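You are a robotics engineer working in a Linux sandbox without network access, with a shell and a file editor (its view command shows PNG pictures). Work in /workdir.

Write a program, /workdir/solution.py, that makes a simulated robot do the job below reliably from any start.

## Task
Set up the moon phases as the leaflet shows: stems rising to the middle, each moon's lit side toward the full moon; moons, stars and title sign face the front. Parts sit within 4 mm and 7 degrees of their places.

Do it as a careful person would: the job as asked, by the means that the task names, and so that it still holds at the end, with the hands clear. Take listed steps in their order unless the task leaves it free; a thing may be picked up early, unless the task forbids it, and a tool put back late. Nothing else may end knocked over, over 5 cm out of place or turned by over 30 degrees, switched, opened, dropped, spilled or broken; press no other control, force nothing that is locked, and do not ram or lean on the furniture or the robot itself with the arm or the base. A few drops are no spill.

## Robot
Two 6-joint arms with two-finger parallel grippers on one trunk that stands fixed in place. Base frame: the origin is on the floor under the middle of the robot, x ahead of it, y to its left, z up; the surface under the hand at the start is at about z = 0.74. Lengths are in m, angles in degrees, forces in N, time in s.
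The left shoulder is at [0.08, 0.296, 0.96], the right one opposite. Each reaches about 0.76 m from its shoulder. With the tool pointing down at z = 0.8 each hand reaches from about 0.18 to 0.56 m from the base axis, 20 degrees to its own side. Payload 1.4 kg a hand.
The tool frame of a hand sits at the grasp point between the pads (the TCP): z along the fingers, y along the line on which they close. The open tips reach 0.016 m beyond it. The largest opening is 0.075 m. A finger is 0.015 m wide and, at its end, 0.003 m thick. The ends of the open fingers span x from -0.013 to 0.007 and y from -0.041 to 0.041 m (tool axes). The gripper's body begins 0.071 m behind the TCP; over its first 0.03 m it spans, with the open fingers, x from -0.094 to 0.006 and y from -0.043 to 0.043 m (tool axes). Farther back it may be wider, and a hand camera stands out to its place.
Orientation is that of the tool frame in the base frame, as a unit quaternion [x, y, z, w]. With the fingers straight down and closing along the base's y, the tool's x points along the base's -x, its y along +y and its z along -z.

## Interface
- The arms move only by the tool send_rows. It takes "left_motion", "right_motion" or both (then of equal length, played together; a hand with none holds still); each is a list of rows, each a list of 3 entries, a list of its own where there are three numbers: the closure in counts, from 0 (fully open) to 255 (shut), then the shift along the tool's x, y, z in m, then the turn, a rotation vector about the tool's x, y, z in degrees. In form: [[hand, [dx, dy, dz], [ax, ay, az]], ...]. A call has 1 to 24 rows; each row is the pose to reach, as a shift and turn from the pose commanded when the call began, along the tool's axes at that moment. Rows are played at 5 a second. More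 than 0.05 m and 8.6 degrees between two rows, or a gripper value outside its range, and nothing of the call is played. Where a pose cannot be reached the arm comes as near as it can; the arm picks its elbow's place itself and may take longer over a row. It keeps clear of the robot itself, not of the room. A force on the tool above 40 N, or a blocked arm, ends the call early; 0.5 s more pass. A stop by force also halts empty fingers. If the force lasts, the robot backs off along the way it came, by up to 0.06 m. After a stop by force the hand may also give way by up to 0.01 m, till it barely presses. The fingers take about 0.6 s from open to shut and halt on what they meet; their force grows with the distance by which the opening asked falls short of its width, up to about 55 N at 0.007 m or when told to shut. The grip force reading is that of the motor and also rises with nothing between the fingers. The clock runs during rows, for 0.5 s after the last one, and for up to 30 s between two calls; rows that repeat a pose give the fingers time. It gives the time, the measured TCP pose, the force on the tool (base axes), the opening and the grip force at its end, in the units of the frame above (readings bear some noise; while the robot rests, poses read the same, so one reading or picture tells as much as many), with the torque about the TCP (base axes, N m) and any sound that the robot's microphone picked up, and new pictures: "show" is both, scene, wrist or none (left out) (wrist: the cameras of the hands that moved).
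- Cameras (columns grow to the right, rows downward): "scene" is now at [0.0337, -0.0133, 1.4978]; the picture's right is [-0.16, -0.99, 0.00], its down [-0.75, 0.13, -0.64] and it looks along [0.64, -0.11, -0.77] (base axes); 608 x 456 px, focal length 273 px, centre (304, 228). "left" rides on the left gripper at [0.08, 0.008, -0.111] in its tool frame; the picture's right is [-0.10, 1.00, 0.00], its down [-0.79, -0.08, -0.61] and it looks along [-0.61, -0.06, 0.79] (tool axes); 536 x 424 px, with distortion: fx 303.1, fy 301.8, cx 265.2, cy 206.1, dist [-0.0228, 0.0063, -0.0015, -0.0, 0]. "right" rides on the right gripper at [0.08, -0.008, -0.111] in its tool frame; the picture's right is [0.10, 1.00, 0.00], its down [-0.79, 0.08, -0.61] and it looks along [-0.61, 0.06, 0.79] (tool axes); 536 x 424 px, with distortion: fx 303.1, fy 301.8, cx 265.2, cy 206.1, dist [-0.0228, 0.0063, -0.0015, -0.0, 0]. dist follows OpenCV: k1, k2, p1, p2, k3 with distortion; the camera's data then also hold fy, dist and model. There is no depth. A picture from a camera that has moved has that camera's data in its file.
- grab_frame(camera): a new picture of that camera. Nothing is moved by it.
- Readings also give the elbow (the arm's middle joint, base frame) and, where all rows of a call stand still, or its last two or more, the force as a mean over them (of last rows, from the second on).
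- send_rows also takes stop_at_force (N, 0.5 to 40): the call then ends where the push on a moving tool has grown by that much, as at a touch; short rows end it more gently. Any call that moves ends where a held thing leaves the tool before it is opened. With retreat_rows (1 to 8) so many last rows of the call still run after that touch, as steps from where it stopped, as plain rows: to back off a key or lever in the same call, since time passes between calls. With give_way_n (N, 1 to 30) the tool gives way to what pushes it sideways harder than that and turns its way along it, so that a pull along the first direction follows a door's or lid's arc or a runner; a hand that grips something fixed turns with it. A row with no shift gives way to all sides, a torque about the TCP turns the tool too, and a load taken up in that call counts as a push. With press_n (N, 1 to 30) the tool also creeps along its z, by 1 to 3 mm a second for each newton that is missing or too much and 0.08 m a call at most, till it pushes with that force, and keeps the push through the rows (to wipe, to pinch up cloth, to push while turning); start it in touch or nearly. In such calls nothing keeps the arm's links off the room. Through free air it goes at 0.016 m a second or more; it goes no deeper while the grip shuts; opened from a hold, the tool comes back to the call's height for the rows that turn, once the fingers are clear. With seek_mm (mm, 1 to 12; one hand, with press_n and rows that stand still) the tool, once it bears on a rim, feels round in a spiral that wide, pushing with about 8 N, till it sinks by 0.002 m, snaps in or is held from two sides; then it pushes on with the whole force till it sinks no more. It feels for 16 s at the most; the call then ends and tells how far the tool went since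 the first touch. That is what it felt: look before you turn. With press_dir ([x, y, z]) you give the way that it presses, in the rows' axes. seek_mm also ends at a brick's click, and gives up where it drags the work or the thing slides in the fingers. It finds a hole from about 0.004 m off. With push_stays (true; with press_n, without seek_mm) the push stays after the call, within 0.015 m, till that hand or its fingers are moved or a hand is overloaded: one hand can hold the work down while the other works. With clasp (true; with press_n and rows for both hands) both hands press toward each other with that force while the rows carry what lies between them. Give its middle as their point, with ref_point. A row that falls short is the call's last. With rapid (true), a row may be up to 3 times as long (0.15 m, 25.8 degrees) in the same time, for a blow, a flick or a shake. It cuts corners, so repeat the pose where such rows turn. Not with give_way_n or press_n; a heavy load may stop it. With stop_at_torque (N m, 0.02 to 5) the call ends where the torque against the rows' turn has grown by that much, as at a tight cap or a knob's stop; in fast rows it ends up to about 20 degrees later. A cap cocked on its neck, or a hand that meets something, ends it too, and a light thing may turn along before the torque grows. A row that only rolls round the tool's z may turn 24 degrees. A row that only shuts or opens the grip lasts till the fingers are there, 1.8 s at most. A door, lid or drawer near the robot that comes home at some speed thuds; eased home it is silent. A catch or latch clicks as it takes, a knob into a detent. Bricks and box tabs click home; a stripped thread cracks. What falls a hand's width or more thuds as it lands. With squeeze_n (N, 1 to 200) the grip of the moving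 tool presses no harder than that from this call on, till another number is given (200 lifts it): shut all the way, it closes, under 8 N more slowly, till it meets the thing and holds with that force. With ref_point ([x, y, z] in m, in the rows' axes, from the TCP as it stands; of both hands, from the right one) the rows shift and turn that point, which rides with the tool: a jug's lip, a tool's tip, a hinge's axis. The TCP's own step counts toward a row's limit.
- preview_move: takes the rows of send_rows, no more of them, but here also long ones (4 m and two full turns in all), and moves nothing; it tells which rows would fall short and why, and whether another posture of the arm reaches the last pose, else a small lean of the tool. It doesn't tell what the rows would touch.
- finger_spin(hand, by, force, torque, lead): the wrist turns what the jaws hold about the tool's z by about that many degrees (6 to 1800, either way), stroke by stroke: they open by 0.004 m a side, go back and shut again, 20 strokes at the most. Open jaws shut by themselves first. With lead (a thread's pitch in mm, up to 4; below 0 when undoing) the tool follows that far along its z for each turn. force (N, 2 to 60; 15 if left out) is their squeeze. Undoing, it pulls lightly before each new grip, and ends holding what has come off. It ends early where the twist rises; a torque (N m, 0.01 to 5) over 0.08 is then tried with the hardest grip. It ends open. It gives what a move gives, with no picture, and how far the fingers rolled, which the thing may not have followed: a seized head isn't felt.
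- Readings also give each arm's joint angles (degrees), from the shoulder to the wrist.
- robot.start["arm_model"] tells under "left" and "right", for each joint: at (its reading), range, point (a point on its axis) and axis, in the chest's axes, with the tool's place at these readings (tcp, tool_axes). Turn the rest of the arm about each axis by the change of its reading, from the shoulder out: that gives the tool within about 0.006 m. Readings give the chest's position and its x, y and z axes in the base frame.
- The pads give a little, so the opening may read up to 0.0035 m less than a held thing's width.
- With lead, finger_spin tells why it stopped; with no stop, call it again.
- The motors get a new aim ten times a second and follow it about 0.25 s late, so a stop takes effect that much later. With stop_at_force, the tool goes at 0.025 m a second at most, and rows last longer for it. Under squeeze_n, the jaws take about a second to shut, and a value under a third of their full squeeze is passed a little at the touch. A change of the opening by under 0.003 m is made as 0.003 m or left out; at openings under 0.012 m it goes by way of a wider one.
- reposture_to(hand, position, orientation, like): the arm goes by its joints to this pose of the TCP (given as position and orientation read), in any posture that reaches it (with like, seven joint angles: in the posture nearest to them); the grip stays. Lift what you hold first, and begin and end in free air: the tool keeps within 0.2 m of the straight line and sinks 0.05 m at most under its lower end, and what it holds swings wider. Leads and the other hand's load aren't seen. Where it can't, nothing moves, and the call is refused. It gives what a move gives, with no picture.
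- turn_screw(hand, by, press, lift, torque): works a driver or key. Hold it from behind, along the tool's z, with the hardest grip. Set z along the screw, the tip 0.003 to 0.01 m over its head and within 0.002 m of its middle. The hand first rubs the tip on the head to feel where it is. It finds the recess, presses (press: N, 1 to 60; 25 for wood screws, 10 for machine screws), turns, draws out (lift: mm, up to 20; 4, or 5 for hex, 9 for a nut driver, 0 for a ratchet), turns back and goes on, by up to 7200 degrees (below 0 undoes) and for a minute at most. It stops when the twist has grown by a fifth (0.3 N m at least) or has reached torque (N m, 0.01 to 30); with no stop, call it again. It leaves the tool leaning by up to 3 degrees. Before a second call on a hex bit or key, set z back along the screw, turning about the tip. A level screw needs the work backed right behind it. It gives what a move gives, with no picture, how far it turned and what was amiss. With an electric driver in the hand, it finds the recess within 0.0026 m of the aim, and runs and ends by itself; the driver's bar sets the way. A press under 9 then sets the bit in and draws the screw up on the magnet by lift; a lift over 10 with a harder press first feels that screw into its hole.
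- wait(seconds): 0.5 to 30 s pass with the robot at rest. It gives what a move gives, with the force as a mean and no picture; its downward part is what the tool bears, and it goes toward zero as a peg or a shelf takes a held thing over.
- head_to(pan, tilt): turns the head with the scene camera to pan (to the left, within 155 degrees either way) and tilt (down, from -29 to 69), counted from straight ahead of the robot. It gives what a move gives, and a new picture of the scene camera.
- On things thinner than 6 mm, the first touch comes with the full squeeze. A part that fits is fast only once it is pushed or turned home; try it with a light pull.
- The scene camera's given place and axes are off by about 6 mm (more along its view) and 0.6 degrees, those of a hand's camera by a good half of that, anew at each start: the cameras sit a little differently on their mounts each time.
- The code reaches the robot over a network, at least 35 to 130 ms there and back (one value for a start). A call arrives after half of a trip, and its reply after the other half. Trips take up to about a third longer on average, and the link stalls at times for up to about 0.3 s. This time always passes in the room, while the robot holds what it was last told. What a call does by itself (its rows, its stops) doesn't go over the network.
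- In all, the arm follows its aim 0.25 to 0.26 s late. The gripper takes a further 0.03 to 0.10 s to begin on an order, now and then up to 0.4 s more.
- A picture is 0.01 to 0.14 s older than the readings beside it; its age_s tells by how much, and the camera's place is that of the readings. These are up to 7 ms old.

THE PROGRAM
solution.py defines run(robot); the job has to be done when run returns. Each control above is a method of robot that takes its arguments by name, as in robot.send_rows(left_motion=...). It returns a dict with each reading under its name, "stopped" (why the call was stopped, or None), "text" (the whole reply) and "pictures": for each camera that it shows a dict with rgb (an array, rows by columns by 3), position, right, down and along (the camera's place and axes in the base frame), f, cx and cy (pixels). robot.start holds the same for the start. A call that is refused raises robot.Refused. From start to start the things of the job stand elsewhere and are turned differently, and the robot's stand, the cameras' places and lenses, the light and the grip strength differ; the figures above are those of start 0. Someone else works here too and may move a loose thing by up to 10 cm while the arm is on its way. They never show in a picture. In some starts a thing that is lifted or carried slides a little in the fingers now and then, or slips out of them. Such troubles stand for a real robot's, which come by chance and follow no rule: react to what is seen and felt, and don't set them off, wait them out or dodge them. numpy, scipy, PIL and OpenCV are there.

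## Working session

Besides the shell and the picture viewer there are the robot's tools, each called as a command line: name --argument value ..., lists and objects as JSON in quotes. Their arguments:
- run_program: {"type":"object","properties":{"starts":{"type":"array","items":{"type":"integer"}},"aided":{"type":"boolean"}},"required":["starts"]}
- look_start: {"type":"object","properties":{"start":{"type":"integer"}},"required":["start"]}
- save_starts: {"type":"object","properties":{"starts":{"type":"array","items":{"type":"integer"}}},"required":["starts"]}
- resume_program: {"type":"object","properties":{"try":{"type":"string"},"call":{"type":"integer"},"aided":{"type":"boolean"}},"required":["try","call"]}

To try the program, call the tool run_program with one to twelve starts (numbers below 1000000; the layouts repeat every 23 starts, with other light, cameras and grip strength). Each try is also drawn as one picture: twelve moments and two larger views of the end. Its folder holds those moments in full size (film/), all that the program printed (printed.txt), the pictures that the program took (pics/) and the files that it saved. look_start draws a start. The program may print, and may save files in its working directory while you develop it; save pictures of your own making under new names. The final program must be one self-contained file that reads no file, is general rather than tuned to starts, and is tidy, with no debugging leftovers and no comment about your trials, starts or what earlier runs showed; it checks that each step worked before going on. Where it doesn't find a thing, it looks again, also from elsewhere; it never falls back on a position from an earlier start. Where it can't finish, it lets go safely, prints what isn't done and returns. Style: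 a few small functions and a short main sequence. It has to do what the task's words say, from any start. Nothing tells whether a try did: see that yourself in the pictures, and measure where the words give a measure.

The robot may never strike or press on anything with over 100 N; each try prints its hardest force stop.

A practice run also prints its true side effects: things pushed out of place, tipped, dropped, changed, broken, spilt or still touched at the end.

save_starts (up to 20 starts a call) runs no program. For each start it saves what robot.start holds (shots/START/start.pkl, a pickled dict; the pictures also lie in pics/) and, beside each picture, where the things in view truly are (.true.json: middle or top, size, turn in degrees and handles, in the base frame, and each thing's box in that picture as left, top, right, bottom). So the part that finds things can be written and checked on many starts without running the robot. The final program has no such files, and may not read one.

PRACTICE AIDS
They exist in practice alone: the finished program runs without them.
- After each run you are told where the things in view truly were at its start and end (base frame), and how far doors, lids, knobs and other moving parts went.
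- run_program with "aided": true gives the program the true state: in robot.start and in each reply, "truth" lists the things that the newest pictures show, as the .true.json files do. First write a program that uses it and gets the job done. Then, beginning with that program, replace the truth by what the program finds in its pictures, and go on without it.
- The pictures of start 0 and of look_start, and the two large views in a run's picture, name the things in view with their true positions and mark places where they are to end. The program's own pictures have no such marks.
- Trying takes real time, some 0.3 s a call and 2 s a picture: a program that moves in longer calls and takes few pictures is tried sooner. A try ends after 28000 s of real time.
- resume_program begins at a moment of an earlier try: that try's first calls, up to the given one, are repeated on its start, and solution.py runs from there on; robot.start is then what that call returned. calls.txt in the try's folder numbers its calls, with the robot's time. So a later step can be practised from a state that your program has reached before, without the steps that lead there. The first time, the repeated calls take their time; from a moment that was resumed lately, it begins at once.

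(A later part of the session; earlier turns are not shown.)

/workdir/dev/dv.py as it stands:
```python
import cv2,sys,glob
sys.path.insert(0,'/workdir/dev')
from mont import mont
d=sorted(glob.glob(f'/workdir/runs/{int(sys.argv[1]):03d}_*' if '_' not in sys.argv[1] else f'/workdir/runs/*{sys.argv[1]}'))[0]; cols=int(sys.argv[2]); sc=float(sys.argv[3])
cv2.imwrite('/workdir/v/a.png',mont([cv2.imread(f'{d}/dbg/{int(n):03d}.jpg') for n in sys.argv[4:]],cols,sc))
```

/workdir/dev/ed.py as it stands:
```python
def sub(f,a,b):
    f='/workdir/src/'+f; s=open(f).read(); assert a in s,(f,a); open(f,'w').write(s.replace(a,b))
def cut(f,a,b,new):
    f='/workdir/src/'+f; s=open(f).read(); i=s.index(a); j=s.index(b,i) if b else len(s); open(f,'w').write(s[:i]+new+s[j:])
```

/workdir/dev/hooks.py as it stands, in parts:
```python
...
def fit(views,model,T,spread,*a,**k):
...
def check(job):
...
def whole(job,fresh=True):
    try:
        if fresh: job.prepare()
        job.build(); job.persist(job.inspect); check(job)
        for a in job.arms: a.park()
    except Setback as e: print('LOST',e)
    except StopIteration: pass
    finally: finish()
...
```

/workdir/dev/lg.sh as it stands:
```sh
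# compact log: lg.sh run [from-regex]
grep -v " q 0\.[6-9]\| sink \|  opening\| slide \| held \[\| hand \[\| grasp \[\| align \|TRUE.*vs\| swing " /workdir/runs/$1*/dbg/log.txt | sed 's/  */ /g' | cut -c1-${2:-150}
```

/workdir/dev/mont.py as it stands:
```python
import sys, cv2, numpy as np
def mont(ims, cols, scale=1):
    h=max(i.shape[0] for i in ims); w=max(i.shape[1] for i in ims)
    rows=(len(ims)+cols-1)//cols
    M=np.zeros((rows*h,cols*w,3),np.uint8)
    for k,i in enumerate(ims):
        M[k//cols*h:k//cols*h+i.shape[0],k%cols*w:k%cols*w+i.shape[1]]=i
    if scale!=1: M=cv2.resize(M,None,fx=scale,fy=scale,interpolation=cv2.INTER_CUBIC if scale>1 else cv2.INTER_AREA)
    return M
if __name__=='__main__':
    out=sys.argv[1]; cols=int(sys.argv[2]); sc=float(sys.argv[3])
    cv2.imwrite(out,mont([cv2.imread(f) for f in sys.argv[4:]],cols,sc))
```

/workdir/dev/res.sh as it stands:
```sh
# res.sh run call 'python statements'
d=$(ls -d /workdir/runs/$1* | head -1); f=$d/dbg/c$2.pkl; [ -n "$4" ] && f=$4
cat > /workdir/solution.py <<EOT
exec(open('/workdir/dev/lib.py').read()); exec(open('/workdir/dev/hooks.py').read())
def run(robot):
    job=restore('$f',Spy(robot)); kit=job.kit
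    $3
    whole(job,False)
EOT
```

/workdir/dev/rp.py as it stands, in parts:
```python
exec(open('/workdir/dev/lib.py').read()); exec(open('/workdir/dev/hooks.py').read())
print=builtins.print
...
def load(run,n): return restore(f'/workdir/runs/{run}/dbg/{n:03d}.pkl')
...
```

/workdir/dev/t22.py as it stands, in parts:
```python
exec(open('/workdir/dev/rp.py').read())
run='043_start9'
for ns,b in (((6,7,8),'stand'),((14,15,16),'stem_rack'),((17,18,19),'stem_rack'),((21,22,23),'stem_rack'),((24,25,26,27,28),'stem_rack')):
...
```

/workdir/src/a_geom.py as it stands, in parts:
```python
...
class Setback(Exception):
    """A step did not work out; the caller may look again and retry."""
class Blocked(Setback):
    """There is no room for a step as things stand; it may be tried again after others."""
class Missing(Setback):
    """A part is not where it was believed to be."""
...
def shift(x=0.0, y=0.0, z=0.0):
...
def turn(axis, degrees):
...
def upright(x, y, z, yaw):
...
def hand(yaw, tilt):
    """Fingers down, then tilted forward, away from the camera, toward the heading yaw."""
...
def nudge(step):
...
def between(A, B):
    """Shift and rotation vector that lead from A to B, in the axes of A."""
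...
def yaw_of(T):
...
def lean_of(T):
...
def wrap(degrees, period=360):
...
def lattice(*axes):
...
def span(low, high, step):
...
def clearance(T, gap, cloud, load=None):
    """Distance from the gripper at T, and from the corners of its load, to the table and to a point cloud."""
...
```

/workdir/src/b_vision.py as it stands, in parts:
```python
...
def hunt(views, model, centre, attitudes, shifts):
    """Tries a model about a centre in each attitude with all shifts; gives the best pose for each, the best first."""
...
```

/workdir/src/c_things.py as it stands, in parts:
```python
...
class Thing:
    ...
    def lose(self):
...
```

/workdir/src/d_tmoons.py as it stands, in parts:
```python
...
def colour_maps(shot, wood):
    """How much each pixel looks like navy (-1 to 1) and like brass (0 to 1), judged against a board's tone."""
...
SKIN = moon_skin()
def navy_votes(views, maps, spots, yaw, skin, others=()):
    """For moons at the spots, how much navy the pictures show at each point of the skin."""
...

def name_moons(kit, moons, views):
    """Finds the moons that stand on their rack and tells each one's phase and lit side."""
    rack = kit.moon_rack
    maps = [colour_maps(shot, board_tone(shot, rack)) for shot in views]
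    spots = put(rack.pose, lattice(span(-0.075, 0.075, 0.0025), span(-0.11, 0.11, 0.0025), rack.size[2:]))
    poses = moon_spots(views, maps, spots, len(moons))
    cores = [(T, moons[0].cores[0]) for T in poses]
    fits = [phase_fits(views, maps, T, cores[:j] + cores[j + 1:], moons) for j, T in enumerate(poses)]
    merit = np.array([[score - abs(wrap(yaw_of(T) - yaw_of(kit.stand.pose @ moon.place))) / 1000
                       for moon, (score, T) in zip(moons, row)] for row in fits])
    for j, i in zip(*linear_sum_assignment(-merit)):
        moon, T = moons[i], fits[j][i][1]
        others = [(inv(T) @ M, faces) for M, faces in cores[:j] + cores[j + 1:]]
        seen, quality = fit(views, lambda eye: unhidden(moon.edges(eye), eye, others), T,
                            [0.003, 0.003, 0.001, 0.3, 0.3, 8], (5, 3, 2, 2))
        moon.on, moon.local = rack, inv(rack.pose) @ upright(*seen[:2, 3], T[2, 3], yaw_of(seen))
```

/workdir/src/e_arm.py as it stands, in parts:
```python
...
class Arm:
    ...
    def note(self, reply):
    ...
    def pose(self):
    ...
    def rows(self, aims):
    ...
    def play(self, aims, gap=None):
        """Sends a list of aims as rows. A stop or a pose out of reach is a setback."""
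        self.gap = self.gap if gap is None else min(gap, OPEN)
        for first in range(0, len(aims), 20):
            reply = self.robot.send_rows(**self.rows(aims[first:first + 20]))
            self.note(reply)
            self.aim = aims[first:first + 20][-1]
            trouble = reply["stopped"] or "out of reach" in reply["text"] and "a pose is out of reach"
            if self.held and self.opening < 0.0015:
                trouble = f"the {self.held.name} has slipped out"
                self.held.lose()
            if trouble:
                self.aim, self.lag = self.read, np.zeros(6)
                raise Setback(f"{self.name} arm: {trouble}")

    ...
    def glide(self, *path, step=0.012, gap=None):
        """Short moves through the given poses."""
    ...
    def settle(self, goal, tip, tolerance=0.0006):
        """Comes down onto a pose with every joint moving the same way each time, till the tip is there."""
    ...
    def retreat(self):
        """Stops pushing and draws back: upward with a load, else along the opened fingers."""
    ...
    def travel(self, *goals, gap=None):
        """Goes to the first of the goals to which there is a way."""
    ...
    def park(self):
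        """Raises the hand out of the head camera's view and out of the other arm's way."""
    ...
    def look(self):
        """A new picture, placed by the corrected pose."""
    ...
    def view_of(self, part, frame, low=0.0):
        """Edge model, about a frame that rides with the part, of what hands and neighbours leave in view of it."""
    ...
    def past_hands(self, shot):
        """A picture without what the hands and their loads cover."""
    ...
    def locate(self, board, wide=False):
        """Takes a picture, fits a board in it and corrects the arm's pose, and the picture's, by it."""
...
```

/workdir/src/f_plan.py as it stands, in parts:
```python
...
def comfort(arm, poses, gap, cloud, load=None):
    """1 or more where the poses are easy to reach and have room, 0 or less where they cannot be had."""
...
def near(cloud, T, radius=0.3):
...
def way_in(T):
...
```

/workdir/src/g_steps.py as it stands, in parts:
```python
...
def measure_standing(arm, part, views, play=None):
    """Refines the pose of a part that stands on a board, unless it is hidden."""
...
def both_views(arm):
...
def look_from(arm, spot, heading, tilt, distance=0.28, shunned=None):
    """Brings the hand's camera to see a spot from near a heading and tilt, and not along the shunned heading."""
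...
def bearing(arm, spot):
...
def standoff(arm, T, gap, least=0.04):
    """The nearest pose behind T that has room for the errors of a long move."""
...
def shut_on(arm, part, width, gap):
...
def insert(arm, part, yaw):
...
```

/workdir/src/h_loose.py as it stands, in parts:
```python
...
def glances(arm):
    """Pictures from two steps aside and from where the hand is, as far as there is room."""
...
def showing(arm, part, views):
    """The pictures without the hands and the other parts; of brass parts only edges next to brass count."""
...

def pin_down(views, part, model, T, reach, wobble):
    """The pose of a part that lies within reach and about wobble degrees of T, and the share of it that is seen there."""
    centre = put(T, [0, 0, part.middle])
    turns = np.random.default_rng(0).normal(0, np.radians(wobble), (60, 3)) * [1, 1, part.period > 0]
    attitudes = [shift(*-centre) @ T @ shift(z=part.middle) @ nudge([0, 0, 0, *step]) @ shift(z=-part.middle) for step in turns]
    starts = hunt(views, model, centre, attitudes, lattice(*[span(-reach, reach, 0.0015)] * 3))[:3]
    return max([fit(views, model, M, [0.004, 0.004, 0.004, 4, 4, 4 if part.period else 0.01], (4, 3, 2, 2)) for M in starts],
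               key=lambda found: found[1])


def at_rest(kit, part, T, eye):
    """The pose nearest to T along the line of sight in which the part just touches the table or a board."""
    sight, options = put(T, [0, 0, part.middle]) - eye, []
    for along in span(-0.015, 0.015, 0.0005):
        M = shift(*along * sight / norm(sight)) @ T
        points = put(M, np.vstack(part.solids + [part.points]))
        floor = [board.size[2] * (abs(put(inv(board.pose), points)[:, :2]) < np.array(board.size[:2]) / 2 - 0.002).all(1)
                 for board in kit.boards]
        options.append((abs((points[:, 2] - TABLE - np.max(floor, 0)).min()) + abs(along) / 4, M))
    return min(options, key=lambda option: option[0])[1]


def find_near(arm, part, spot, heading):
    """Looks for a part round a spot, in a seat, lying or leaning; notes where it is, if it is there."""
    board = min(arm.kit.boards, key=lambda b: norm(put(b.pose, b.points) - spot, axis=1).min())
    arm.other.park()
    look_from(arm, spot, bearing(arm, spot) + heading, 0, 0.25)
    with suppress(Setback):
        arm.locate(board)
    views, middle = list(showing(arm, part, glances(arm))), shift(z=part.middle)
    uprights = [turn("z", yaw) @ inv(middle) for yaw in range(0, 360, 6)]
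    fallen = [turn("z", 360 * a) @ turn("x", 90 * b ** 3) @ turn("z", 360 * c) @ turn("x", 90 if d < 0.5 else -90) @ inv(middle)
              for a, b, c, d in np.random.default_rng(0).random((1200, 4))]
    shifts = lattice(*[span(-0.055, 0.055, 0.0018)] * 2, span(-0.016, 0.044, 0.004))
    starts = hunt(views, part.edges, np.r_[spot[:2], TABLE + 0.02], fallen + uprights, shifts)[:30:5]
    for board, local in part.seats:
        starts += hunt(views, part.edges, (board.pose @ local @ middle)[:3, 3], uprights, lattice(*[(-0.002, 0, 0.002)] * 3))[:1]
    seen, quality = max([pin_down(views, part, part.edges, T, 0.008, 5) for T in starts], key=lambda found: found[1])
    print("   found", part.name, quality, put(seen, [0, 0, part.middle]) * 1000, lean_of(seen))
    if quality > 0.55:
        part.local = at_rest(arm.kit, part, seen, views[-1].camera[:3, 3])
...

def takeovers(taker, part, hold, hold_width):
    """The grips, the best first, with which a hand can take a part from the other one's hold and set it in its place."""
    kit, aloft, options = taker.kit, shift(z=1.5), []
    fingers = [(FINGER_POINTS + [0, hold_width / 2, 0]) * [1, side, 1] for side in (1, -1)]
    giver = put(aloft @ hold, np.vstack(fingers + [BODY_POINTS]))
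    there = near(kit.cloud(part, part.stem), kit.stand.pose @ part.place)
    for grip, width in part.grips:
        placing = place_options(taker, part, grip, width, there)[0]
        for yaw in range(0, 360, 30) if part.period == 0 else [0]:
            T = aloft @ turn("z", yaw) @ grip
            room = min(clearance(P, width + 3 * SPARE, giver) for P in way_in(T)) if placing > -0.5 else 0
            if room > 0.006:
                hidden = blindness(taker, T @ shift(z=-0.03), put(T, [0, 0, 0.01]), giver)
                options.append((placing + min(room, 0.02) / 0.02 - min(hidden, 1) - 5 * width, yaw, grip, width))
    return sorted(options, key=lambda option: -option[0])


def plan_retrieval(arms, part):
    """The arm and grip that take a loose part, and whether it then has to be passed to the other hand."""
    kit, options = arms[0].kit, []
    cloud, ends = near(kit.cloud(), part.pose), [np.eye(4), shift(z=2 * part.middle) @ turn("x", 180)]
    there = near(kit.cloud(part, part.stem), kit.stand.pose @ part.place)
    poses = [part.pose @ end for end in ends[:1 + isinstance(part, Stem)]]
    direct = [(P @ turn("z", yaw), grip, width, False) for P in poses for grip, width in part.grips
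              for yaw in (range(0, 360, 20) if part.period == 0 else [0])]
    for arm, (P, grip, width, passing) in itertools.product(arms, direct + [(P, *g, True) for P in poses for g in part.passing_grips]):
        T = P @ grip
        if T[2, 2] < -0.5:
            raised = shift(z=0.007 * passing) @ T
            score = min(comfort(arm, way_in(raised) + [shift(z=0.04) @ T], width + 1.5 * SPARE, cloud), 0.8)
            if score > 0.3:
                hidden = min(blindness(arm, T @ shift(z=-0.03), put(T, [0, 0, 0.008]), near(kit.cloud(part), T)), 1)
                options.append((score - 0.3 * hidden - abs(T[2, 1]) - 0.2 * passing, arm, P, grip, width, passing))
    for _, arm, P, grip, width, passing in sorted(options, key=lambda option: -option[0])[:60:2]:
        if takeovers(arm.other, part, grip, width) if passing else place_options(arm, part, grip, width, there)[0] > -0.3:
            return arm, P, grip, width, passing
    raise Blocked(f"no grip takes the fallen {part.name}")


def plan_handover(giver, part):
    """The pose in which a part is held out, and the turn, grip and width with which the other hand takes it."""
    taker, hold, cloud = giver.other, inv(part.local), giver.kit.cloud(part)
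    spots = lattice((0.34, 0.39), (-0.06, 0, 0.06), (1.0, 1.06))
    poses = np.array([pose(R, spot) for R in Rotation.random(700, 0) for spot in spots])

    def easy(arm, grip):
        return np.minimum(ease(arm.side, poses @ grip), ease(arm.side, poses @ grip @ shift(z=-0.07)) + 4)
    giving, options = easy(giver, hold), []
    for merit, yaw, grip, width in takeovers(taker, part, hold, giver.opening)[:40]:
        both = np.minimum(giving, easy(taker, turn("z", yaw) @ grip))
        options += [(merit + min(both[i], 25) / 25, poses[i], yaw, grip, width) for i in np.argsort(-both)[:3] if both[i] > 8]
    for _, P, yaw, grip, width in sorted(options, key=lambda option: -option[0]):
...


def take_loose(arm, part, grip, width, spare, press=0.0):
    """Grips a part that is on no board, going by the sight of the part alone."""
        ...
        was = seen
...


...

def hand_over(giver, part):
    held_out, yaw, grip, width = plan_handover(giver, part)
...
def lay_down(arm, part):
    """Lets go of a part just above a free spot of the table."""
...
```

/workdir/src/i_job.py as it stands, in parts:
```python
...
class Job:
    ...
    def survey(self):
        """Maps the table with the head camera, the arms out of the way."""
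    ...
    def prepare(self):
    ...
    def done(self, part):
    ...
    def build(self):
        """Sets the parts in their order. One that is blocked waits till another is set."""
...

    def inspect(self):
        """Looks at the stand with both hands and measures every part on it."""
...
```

View /workdir/v/a.png

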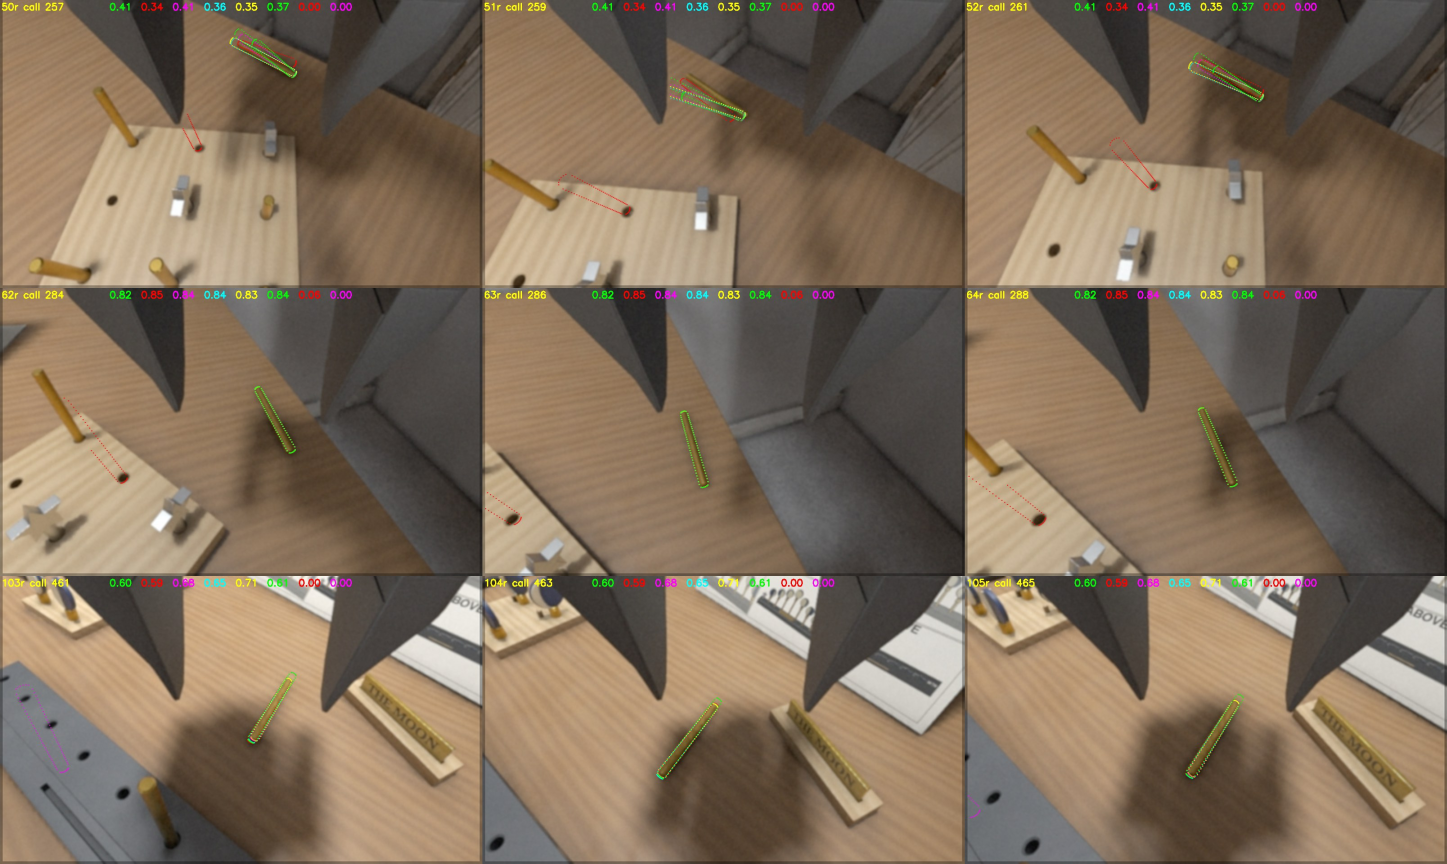

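```bash
cd /workdir && cat > /tmp/e2.py <<'E'
import sys; sys.path.insert(0,'/workdir/dev')
from ed import *
cut('h_loose.py','def pin_down(','def takeovers(','''def pin_down(views, part, model, T, reach, wobble):
    """The pose of a part that lies within reach and about wobble degrees of T, and the share of it that is seen there."""
    centre, spread = put(T, [0, 0, part.middle]), wobble * np.array([1, 1, 1 if part.period else 0.01])
    turns = np.random.default_rng(0).normal(0, np.radians(spread), (60, 3))
    attitudes = [shift(*-centre) @ T @ shift(z=part.middle) @ nudge([0, 0, 0, *step]) @ shift(z=-part.middle) for step in turns]
    starts = hunt(views, model, centre, attitudes, lattice(*[span(-reach, reach, 0.0015)] * 3))[:3]
    return max([fit(views, model, M, [0.004] * 3 + [*spread], (4, 3, 2, 2)) for M in starts], key=lambda found: found[1])


def at_rest(kit, part, T, eye):
    """The pose near T along the line of sight in which the part just touches the table or a board."""
    sight, options = put(T, [0, 0, part.middle]) - eye, []
    for along in span(-0.02, 0.02, 0.0005):
        M = shift(*along * sight / norm(sight)) @ T
        points = put(M, np.vstack(part.solids + [part.points]))
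        floor = [board.size[2] * (abs(put(inv(board.pose), points)[:, :2]) < np.array(board.size[:2]) / 2 - 0.002).all(1)
                 for board in kit.boards]
        options.append((abs((points[:, 2] - TABLE - np.max(floor, 0)).min()) + abs(along) / 4, M))
    return min(options, key=lambda option: option[0])[1]


def resting_pose(kit, part, views, seen, quality):
    """How a part that was seen rests: flat, if that fits the pictures about as well, else as it was seen."""
    eye, middle = views[-1].camera[:3, 3], shift(z=part.middle)
    flat = (upright(*(seen @ middle)[:3, 3], np.degrees(np.arctan2(seen[0, 2], -seen[1, 2])))
            @ turn("x", 90) @ turn("z", 180 * (seen[2, 1] < 0)) @ inv(middle))
    flat, flat_quality = fit(views, part.edges, at_rest(kit, part, flat, eye), [0.004, 0.001, 0.004, 0.3, 4, 0.01], (4, 3, 2, 2))
    print("   flat", flat_quality)
    T = at_rest(kit, part, flat if flat_quality > quality - 0.08 else seen, eye)
    if isinstance(part, Sign):
        flips = [np.diag([x, y, x * y, 1]) for x in (1, -1) for y in (1, -1)]
        T = min([T @ middle @ flip @ inv(middle) for flip in flips], key=lambda M: norm(between(part.last_seen, M)[3:]))
    return T


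def locate_near(arm, spot):
    """Corrects the arm's pose by the board nearest to a spot, if that can be seen."""
    with suppress(Setback):
        arm.locate(min(arm.kit.boards, key=lambda board: norm(put(board.pose, board.points) - spot, axis=1).min()))


def find_near(arm, part, spot, heading):
    """Looks for a part round a spot, in a seat, lying or leaning; notes where it is, if it is there."""
    arm.other.park()
    look_from(arm, spot, bearing(arm, spot) + heading, 0, 0.25)
    locate_near(arm, spot)
    views, middle = list(showing(arm, part, glances(arm))), shift(z=part.middle)
    uprights = [turn("z", yaw) @ inv(middle) for yaw in range(0, 360, 6)]
    fallen = [turn("z", 360 * a) @ turn("x", 90 * b ** 3) @ turn("z", 360 * c) @ turn("x", 90 if d < 0.5 else -90) @ inv(middle)
              for a, b, c, d in np.random.default_rng(0).random((1200, 4))]
    shifts = lattice(*[span(-0.055, 0.055, 0.0018)] * 2, span(-0.016, 0.044, 0.004))
    starts = hunt(views, part.edges, np.r_[spot[:2], TABLE + 0.02], fallen + uprights, shifts)[:30:5]
    for board, local in part.seats:
        starts += hunt(views, part.edges, (board.pose @ local @ middle)[:3, 3], uprights, lattice(*[(-0.002, 0, 0.002)] * 3))[:1]
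    seen, quality = max([pin_down(views, part, part.edges, T, 0.008, 4) for T in starts], key=lambda found: found[1])
    print("   found", part.name, quality, put(seen, [0, 0, part.middle]) * 1000, lean_of(seen))
    if quality > 0.55:
        for board, local in part.seats:
            if norm((seen @ middle - board.pose @ local @ middle)[:3, 3]) < 0.004 and abs(seen[2, 2]) > 0.985:
                yaw = yaw_of(part.last_seen) + wrap(yaw_of(seen) - yaw_of(part.last_seen), 180)
                part.on, part.local = board, upright(*local[:3, 3], yaw - yaw_of(board.pose))
                return
        part.local = resting_pose(arm.kit, part, views, seen, quality)
        print("   at rest", put(part.local, [0, 0, part.middle]) * 1000, lean_of(part.local))


FINGER_POINTS = np.vstack([P[(P @ faces[:, :3].T + faces[:, 3]).max(1) < 0.001] for piece, faces in zip(FINGER, FINGER_FACES)
                           for P in [lattice(*[span(a, b, 0.005) for a, b in zip(piece.min(0), piece.max(0))])]])
TIP_POINTS = np.array([(x, y, 16 - 32 * k) for k in span(0, 1, 0.05) for x in span(7, -4 - 29 * k, 6) for y in (0, 3 + 5 * k)]) / 1000


def tip_room(kit, T, gap):
    """The distance from the fingertips to the nearest board."""
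    points = put(T, np.vstack([(TIP_POINTS + [0, gap / 2, 0]) * [1, side, 1] for side in (1, -1)]))
    return min((abs(put(inv(board.pose), points)) - np.array(board.size) * [0.5, 0.5, 1]).max(1).min() for board in kit.boards)


''')
sub('h_loose.py','''            if score > 0.3:
                hidden''','''            if score > 0.3:
                score = min([score] + [tip_room(kit, M, width + 1.5 * SPARE) / 0.009 for M in way_in(raised)])
            if score > 0.3:
                hidden''')
sub('h_loose.py','''def plan_handover(''','''def plan_push(arms, part):
    """The arm, the pose of its shut fingers and the stroke that push a part into the open."""
    kit, points, options = arms[0].kit, put(part.pose, part.points), []
    cloud = near(kit.cloud(part), part.pose, 0.4)
    floor = put(part.pose, np.vstack(part.solids))[:, 2].min()
    low, walls = points[points[:, 2] < floor + 0.012], np.vstack([cloud[cloud[:, 2] > floor + 0.006, :2], [(0, 0)]])
    for heading in range(0, 360, 15):
        way, across = turn("z", heading)[:3, :2].T
        free = [cdist((points + way * k)[:, :2], walls).min() for k in (0, 0.012, 0.024, 0.036)]
        gain = min(free[-1], 0.025) / 0.025 + way[:2] @ ([0.4, 0] - points[0, :2]) / 2
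        if min(free) > min(free[0] - 0.001, 0.008):
            behind = np.r_[low[(low @ way).argmin(), :2], floor] - 0.014 * way
            for arm, aside, yaw, tilt in itertools.product(arms, (-0.004, 0, 0.004), range(0, 360, 30), (0, 20, 40)):
                T = shift(*behind + aside * across) @ hand(yaw, tilt) @ shift(-0.0015, 0, -0.016)
                poses = way_in(shift(z=0.008) @ T) + [shift(*way * k + [0, 0, 0.008]) @ T for k in (0.015, 0.03, 0.045)]
                score = min(comfort(arm, poses, 0, cloud), 0.8)
                if score > 0.3:
                    room = min([tip_room(kit, M, 0) for M in poses] + [clearance(shift(z=0.004) @ T, 0, points) + 0.002])
                    if room > 0.002:
                        options.append((gain + min(score, room / 0.007) - 30 * abs(aside) - tilt / 200, arm, T, 0.045 * way))
    if not options:
        raise Blocked(f"no grip takes the fallen {part.name}")
    return max(options, key=lambda option: option[0])[1:]


def plan_handover(''')
cut('h_loose.py','def take_loose(','def hand_over(','''def come_near(arm, part, grip, gap):
    """Brings the hand to just short of a part that is on no board, by the sight of the part; gives the pose seen."""
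    model = arm.other.view_of(part, part.pose) if part.on else part.edges
    arm.travel(standoff(arm, part.pose @ grip, gap, 0.06), gap=gap)
    if not part.on:
        locate_near(arm, part.pose[:3, 3])
    views = list(showing(arm, part, glances(arm)))
    seen, quality = pin_down(views, part, model, part.pose, *((0.024, 3) if part.on else (0.012, 1)))
    arm.log(f"loose {quality:.2f} {len(views)}", between(part.pose, seen))
    if quality < 0.35:
        raise Missing(part)
    for back in (0.035, 0.018):
        arm.glide(seen @ grip @ shift(z=-back))
        arm.settle(seen @ grip @ shift(z=-back), [0, 0, 0], 0.001)
        closer, quality = fit(list(showing(arm, part, [arm.look()])), model, seen, [0.001] * 3 + [0.5] * 3, (6, 4, 3, 2, 2))
        arm.log(f"loose {quality:.2f}", between(seen, closer))
        seen = closer if quality > 0.4 else seen
    return seen


def take_loose(arm, part, grip, width, spare, press=0.0):
    seen = come_near(arm, part, grip, width + spare)
    arm.glide(seen @ grip, shift(z=-press) @ seen @ grip, step=0.004)
    shut_on(arm, part, width, width + spare)
    offset = between(arm.pose, seen @ grip)
    arm.log("in hand", offset)
    part.on, part.local = arm, nudge(offset * [1, 0, 1, 0, 1, 0]) @ inv(grip)


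def push_free(arms, part):
    arm, start, stroke = plan_push(arms, part)
    print("push", part.name, arm.name, start[:3, 3] * 1000, stroke * 1000, start[2, :3])
    arm.other.park()
    grip = inv(part.pose) @ start
    start = come_near(arm, part, grip, 0) @ grip
    arm.glide(start, start, shift(*stroke) @ start, step=0.004)
    arm.glide(arm.pose @ shift(z=-0.045))
    part.local = shift(*stroke * 0.7) @ part.local


def retrieve(arms, part):
    try:
        arm, part.local, grip, width, passing = plan_retrieval(arms, part)
    except Blocked:
        push_free(arms, part)
        raise Missing(part) from None
    print("retrieve", part.name, arm.name, passing, grip[:3, 3] * 1000, (part.pose @ grip)[2, :3])
    arm.other.park()
    take_loose(arm, part, grip, width, 1.5 * SPARE, 0.007 * passing)
    part.passing = passing
    arm.glide(shift(z=0.04) @ arm.pose, step=0.006)


''')
sub('e_arm.py','''            reply = self.robot.send_rows(**self.rows(aims[first:first + 20]))
            self.note(reply)''','''            reply = self.robot.send_rows(**self.rows(aims[first:first + 20]))
            self.note(reply)''')
sub('e_arm.py','''            if self.held and self.opening < 0.0015:''','''            if self.held and (self.opening < 0.0015 or "left the tool" in reply["text"]):''')
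E
python /tmp/e2.py; cat > dev/t23.py <<'E'
exec(open('/workdir/dev/rp.py').read())
for run,n in (('044_start9',9),('044_start9',45),('043_start9',9)):
    j=load(run,n); p=j.kit.parts[0]; t=time.time()
    if run[2]=='3': p.local=shift(-0.009,-0.002,0.013)@p.local
    try: r=plan_retrieval(j.arms,p); print('grip',r[0].name,(r[1]@r[2])[:3,3],(r[1]@r[2])[2,:3])
    except Blocked as e: print(e)
    print(time.time()-t); t=time.time()
    a,T,s=plan_push(j.arms,p); B=inv(j.kit.stem_rack.pose); print(a.name,put(B@p.pose,[[0,0,0],[0,0,.116]])*1000,put(B@T,[0.0015,0,0.016])*1000,B[:3,:3]@s*1000,(B@T)[:3,:3],time.time()-t)
E
python dev/t23.py
```

```text
no grip takes the fallen 116 mm stem
0.655360221862793
right [[-82.47 -53.16   8.65]
 [-81.37  62.73   3.82]] [-88.72  76.78  -0.18] [  1.16 -44.99   0.  ] [[ 1.    0.03 -0.  ]
 [ 0.03 -1.   -0.  ]
 [-0.    0.   -1.  ]] 1.1795635223388672
no grip takes the fallen 116 mm stem
0.6375091075897217
right [[-83.08  68.24   3.93]
 [-86.12 -47.63   8.48]] [-84.09 -62.35  -0.07] [-9.47 43.99  0.  ] [[-0.05 -1.    0.02]
 [-0.94  0.05  0.34]
 [-0.34  0.   -0.94]] 1.2757956981658936
grip right [ 0.45 -0.21  0.76] [-0.22  0.02 -0.97]
1.7955362796783447
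right [[-108.3    46.27    6.48]
 [-152.83  -60.7     0.8 ]] [-111.44   61.58   -3.19] [  1.14 -44.99   0.  ] [[-0.48 -0.88  0.  ]
 [-0.88  0.48  0.  ]
 [-0.    0.   -1.  ]] 1.1683144569396973
```

```bash
cd /workdir && cat > /tmp/e3.py <<'E'
import sys; sys.path.insert(0,'/workdir/dev')
from ed import *
sub('h_loose.py','''np.r_[low[(low @ way).argmin(), :2], floor] - 0.014 * way''','''np.r_[low[low @ way < min(low @ way) + 0.003, :2].mean(0), floor] - 0.015 * way''')
cut('i_job.py','    def inspect(self):',None,'''    def inspect(self, aside):
        """Looks at the stand with both hands and measures what is on it; a part that is not seen there is lost."""
        stand = self.kit.stand
        for arm in self.arms:
            arm.park()
        for arm in self.arms:
            spot = put(stand.pose, [-0.08 * arm.side, 0, 0.07])
            look_from(arm, spot, bearing(arm, spot) + aside, 5, 0.25)
        views = both_views(self.arms[0])
        maps = [colour_maps(arm.past_hands(shot), arm.wood) for arm, shot in zip(self.arms, views)]
        crowned = [moon.stem for moon in self.kit.moons if moon.on is stand]
        for part in self.kit.parts:
            if part.on is stand and part not in crowned:
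                try:
                    measure_standing(self.arms[0], part, views, [*part.play[:2], 0.002, *part.play[3:]])
                    self.arms[0].log("final " + part.name, between(part.place, part.local))
                except Missing:
                    print("SETBACK missing at the end", part.name)
                    part.lose()
        for moon in self.kit.moons:
            if moon.on is stand and lit_side_wrong(moon, views, maps):
                print("SETBACK lit side wrong", moon.name)
                moon.local = moon.local @ turn("z", 180)

    def recover(self, setback, part=None):
        """Draws back, notes what has gone missing and maps the table anew."""
        print("SETBACK", setback)
        if isinstance(setback, Missing) and setback.part is part and part.on not in self.arms:
            part.lose()
        for last in (False, False, True):
            for arm in self.arms:
                arm.retreat()
                arm.error = arm.usual.copy()
            with suppress(*[] if last else [Setback]):
                return self.survey()

    def persist(self, step, *args):
        for _ in range(3):
            try:
                return step(*args)
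            except Setback as setback:
                self.recover(setback)
        return step(*args)

    def withdraw(self):
        """Puts down what a hand still holds and takes both hands clear."""
        for arm in self.arms:
            if arm.held:
                with suppress(Setback):
                    lay_down(arm, arm.held)
        for arm in self.arms:
            with suppress(Setback):
                arm.park()

    def undone(self):
        return [part.name for part in self.kit.parts if not self.done(part)]


def run(robot):
    job = Job(robot)
    try:
        job.prepare()
        for aside in (0, 25, -25):
            job.build()
            job.persist(job.inspect, aside)
            if not job.undone():
                break
    except Setback as setback:
        print("Gave up:", setback)
    job.withdraw()
    if job.undone():
        print("Not done:", ", ".join(job.undone()))
''')
sub('d_tmoons.py','''def name_moons(''','''def lit_side_wrong(moon, views, maps):
    """Whether a moon's dark part is clearly seen on the side where its lit part is believed to be."""
    dark = (SKIN[:, 6] < moon.terminator) & (SKIN[:, 6] > -2)
    believed, turned = [navy_votes(views, maps, moon.pose[None, :3, 3], yaw_of(moon.pose) + half, SKIN)[0] @ dark for half in (0, 180)]
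    print("   lit", moon.name, believed, turned)
    return turned > believed + 10


def name_moons(''')
sub('e_arm.py','''            reply = self.robot.send_rows(**self.rows(aims[first:first + 20]))
            self.note(reply)''','''            try:
                reply = self.robot.send_rows(**self.rows(aims[first:first + 20]))
            except self.robot.Refused as refusal:
                raise Setback(f"{self.name} arm: {refusal}") from None
            self.note(reply)''')
s=open('/workdir/dev/hooks.py').read()
s=s.replace("job.build(); job.persist(job.inspect); check(job)","""for aside in (0,25,-25):
            job.build(); job.persist(job.inspect,aside)
            if not job.undone(): break
        check(job)""").replace("        for a in job.arms: a.park()\n    except Setback","        job.withdraw()\n        if job.undone(): print('LOST undone',job.undone())\n    except Setback")
open('/workdir/dev/hooks.py','w').write(s)
E
python /tmp/e3.py; python dev/t23.py | grep "^right\|^ \[.*\]\] \["; bash dev/res.sh 041_start9 55 "G['drop']={0:0.45,3:0.0,5:0.25}; G['only']=[0,1,2,3,4,5]"
```

```text
right [[-82.47 -53.16   8.65]
 [-81.37  62.73   3.82]] [-82.05 -68.68  -0.18] [-12.76  43.15   0.  ] [[ 0.03 -1.   -0.  ]
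right [[-83.08  68.24   3.93]
 [-86.12 -47.63   8.48]] [-86.87 -63.13  -0.07] [-9.47 43.99  0.  ] [[-0.05 -1.    0.  ]
right [[-108.3    46.27    6.48]
 [-152.83  -60.7     0.8 ]] [-108.69   61.43   -3.19] [  1.14 -44.99   0.  ] [[ 0.03 -1.   -0.  ]
```

resume_program --try "041_start9" --call 55 --aided true

```text
start 9: the program ran to its end; ended at 941 s after 637 calls; force stops 0; side effects: none; picture: runs/045_start9/film.png
truly, at the start (base frame, m): slate stand middle [0.338, 0.187, 0.753], turned -75.0 degrees; shortest stem middle [0.409, -0.365, 0.769], turned 118.0 degrees; crescent moon middle [0.551, 0.273, 0.783], turned 176.0 degrees; short stem middle [0.44, -0.286, 0.78], turned 118.0 degrees; half moon middle [0.655, 0.346, 0.783], turned 91.0 degrees; tall stem middle [0.55, -0.351, 0.791], turned 118.0 degrees; gibbous moon middle [0.475, 0.358, 0.783], turned -89.0 degrees; tallest stem middle [0.523, -0.303, 0.802], turned 118.0 degrees; full moon middle [0.595, 0.36, 0.783], turned -89.0 degrees; tall stem middle [0.492, -0.382, 0.791], turned 118.0 degrees; gibbous moon middle [0.606, 0.288, 0.783], turned 124.0 degrees; short stem middle [0.497, -0.255, 0.78], turned 118.0 degrees; half moon middle [0.476, 0.278, 0.783], turned 91.0 degrees; shortest stem middle [0.383, -0.317, 0.769], turned 118.0 degrees; crescent moon middle [0.54, 0.351, 0.783], turned 108.0 degrees; star pin middle [0.435, -0.413, 0.772], turned -62.0 degrees
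truly, at the end (base frame, m): slate stand middle [0.357, 0.004, 0.753], turned -89.0 degrees; shortest stem middle [0.37, -0.146, 0.773], turned 16.0 degrees; crescent moon middle [0.551, 0.273, 0.783], turned 176.0 degrees; short stem middle [0.369, -0.096, 0.784], turned -19.0 degrees; half moon middle [0.655, 0.346, 0.783], turned 91.0 degrees; tall stem middle [0.367, 0.054, 0.795], turned 179.0 degrees; gibbous moon middle [0.475, 0.358, 0.783], turned -89.0 degrees; tallest stem middle [0.367, 0.004, 0.806], turned 120.0 degrees; full moon middle [0.595, 0.36, 0.783], turned -89.0 degrees; tall stem middle [0.368, -0.046, 0.795], turned 173.0 degrees; gibbous moon middle [0.606, 0.288, 0.783], turned 124.0 degrees; half moon middle [0.476, 0.278, 0.783], turned 91.0 degrees; shortest stem middle [0.383, -0.316, 0.769], turned 118.0 degrees; crescent moon middle [0.54, 0.351, 0.783], turned 108.0 degrees; star pin middle [0.466, -0.334, 0.772], turned -62.0 degrees; title sign middle [0.574, -0.136, 0.76], turned -118.0 degrees
[6/20] SETBACK right arm: the 116 mm stem has slipped out
[72/249] SETBACK dev drop of 72 mm stem from [ 441. -283.  772.]
[87/316] SETBACK the 72 mm stem is not where it was
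[140/541] SETBACK right arm: the 50 mm stem has slipped out
```

```bash
cd /workdir && bash dev/lg.sh 045 130 | grep -v "stands\|place \|new spot\|tilt 15"
```

```text
PART 0 0 116 mm stem
TEXT 19 heard: thud
SETBACK right arm: the 116 mm stem has slipped out
PART 31 0 116 mm stem
 found 116 mm stem 0.7989856385348136 [ 417.06 -231.81 746.15] 94.28028989520988
 flat 0.7649122807017544
 at rest [ 417.2 -231.83 744.31] 89.96535560505731
 TRUE tallest stem [ 412. -232. 744.] 90
retrieve 116 mm stem right True [ -0. -12. 9.] [-0. -0. -1.]
 [14] r loose 0.76 3 [ 0.7 -1.4 -2.3 -0.1 -0.2 -0. ]
 [15] r loose 0.71 [-0.4 0.6 -0.4 -0.3 0.2 0. ]
 [16] r loose 0.63 [-0.6 -0.1 0.1 0.1 -0.1 0. ]
hand over [0.39 0.06 1.06] 0 [ -1.55 0. 109.8 ] 0.008 15.000000000000018
 [19] l loose 0.57 3 [-4. -1.5 2.9 -1.8 -0.2 0. ]
 [20] l loose 0.46 [0.2 0.5 0. 0. 0.1 0. ]
 [21] l loose 0.53 [ 0.3 0.5 0. 0.1 0.1 -0. ]
 [30] l seated [ 0.3 0.4 -18.3 0.3 0.1 -0.1]
PART 122 1 94 mm stem
 [45] r seated [ 0.3 -0.2 -17.3 0.5 0.1 0.1]
PART 171 2 94 mm stem
 tight way left -0.004 clear 0.015 at 1.1 arms 0.064 fix in travel
 [66] r seated [ -0.4 -0.3 -17.1 -0.1 0.2 -0.1]
PART 229 3 72 mm stem
 tight way left -0.004 clear 0.011 at 1.0 arms 0.080 fix in travel
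SETBACK dev drop of 72 mm stem from [ 441. -283. 772.]
PART 264 3 72 mm stem
 [85] r seated [ -2. -1.7 -18. 0.7 -2.9 -0.3]
SETBACK the 72 mm stem is not where it was
PART 327 3 72 mm stem
 found 72 mm stem 0.6904429704715044 [ 343.74 -100.47 768.54] 97.0202627020503
 flat 0.6820512820512821
 at rest [ 343.73 -100.77 770.1 ] 90.04253430292911
 TRUE short stem [ 340. -101. 770.] 90
 TRUE tallest stem [367. 4. 806.] 180
retrieve 72 mm stem left True [ -0. -12. 9.] [ 0. -0. -1.]
 [95] l loose 0.71 3 [ 0.3 -1. -0.7 -0.4 -0.1 -0. ]
 [96] l loose 0.77 [-0.1 0. 0.5 -0. 0. 0. ]
 [97] l loose 0.82 [-0. 0.2 0. -0. -0. -0. ]
hand over [0.39 0.06 1.06] 270 [-3.86 0. 64.6 ] 0.008 40.00000000000002
 [100] r loose 0.39 3 [-1.7 0.2 2.8 1.2 -5.8 -0.1]
 [101] r loose 0.35 [-0.2 0.3 -0.3 -0.1 -0. -0. ]
 [102] r loose 0.35 [-0.3 0.7 -0.4 -0.1 -0. 0. ]
 [121] r seated [ 2.3 0.2 -11.1 0.3 0. 0.1]
PART 471 4 72 mm stem
 tight way left -0.004 clear 0.012 at 1.2 arms 0.063 fix in travel
 [134] r seated [ -0.6 -0. -16.7 0.3 0.3 0.2]
PART 517 5 50 mm stem
 tight way left -0.003 clear 0.018 at 1.5 arms 0.086 fix in travel
SETBACK right arm: the 50 mm stem has slipped out
PART 552 5 50 mm stem
 found 50 mm stem 0.6535467260024127 [ 433.42 -367.94 761.53] 82.26383512821918
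 flat 0.6078431372549019
 at rest [ 431.36 -367.64 761.86] 90.00467347317556
 TRUE shortest stem [ 429. -368. 762.] 90
 TRUE tallest stem [367. 4. 806.] 180
retrieve 50 mm stem right True [ -0. -12. 9.] [-0. -0. -1.]
 [148] r loose 0.61 3 [ 0.4 -0.6 0.6 -1.1 -0.2 0. ]
 [149] r loose 0.63 [-0.1 0. -0. -0. -0. -0. ]
 [150] r loose 0.55 [ 0.1 0.1 0.2 -0. 0. -0. ]
hand over [ 0.39 -0.06 1.06] 240 [-2.05 0. 43.64] 0.008 20.00000000000001
 [153] l loose 0.75 3 [ 2.8 1.3 -2.1 0.1 -2.4 0. ]
 [154] l loose 0.65 [-0.3 -0.5 -0.3 0. -0. -0. ]
 [155] l loose 0.66 [ 0.3 -0.1 0.3 -0.1 0.1 0. ]
 tight way right -0.006 clear 0.018 at 1.4 arms 0.054 fix in travel
 [164] l seated [ -1.1 0.1 -15.6 0.3 0.7 0. ]
```

```bash
cd /workdir && awk '/PART 264/{f=1} /PART 327/{f=0} f' runs/045_start9/dbg/log.txt | sed 's/  */ /g' | cut -c1-110 | grep -v " q 0\.[7-9]" ; python dev/dv.py 045_start9 3 0.5 74 75 76 77 84 85
```

```text
PART 264 3 72 mm stem
 place 90 1.194501975187139
 [75] r hand [0.82 0.74 0.87] 40.0 [-0.1 0.1 0.1 0. 0. -0. ]
 [75] r held [-1.6 -0. 0.6 0.2 -0.9 -0. ]
 TRUE 72 mm stem [ -0. 1. -27.4] tilt 2 vs 2.5
 [75] r align [11.5 -7.4 24.4 -1.5 -2.1 -0.6]
 [77] r hand [0.75 0.6 0.88] 21.0 [ 0. -0. -0. -0. -0. 0.]
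 [77] r held [ 1.4 0.1 -0.3 0.1 2.1 -0. ]
 TRUE 72 mm stem [ 0.8 -14.9 -19. ] tilt 34 vs 4.4
 [77] r align [32.9 1.6 11.1 0.5 -4.4 -1.3]
 [79] r hand [0.4 0.68 0.81] 40.0 [ 0. 0. -0. 0. 0. 0.]
 [79] r held [ 4.1 0.1 -7.4 -0. 9.7 0. ]
 TRUE 72 mm stem [ 0.8 -14.6 -19.6] tilt 54 vs 21.2
 [79] r align [-76.2 -0.6 -11. -0.6 21.2 1.4]
 [81] r hand [0.12 0.7 0.83] 40.0 [-0. 0. 0. 0. 0. -0.]
 [81] r held [-0.2 0.2 -0.2 -0.1 -0. 0.1]
 TRUE 72 mm stem [ 0.4 -15.2 -16.3] tilt 52 vs 1.7
 [81] r align [ 8.6 0.4 2.3 0.1 -1.7 -0.1]
 [83] r hand [0.18 0.64 0.79] 40.0 [-0. 0. 0. -0. 0. -0.]
 [83] r held [-0.4 0. -0. 0.2 -0.1 -0.1]
 TRUE 72 mm stem [ 0.8 -15.4 -15.9] tilt 54 vs 0.2
 [83] r align [ 0.6 -0.3 0.9 -0.2 0.1 0.1]
 [83] r sink 0.0000 [ 0.6 -0.3 3.9 -0.2 0.1 0.1]
 [83] r sink 0.0021 [ 0.7 0.4 3.5 -0.1 -0.1 0.2]
 [83] r sink 0.0034 [ 1.8 0.4 2.4 0. -0.4 0.3]
 [83] r sink 0.0038 [ 3.1 0.7 0.3 0. -0.8 0.3]
 [83] r sink 0.0050 [ 4.5 0.9 -1.1 0.1 -1.2 0.3]
 [83] r sink 0.0060 [ 4.7 1.7 -2.6 0.3 -1.7 0.2]
 [83] r sink 0.0076 [ 6.4 1.6 -5. 0.5 -2.5 0. ]
 [83] r sink 0.0094 [ 7.8 1.7 -7.2 0.9 -3.3 -0.2]
 [83] r sink 0.0110 [ 9.3 1.7 -9.5 1.1 -4.2 -0.5]
 [83] r sink 0.0065 [ -2.3 1.2 -18. 0.9 -3.1 -0.1]
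 [85] r hand [0.12 0.44 0.76] 8.0 [-0. 0. 0. 0. -0. 0.]
 [85] r held [ 0.2 -0.4 -0.1 0.1 0.1 -0.1]
 TRUE 72 mm stem [ 0.7 -20.9 -7.9] tilt 71 vs 3.0
 [85] r seated [ -2. -1.7 -18. 0.7 -2.9 -0.3]
SETBACK the 72 mm stem is not where it was
```

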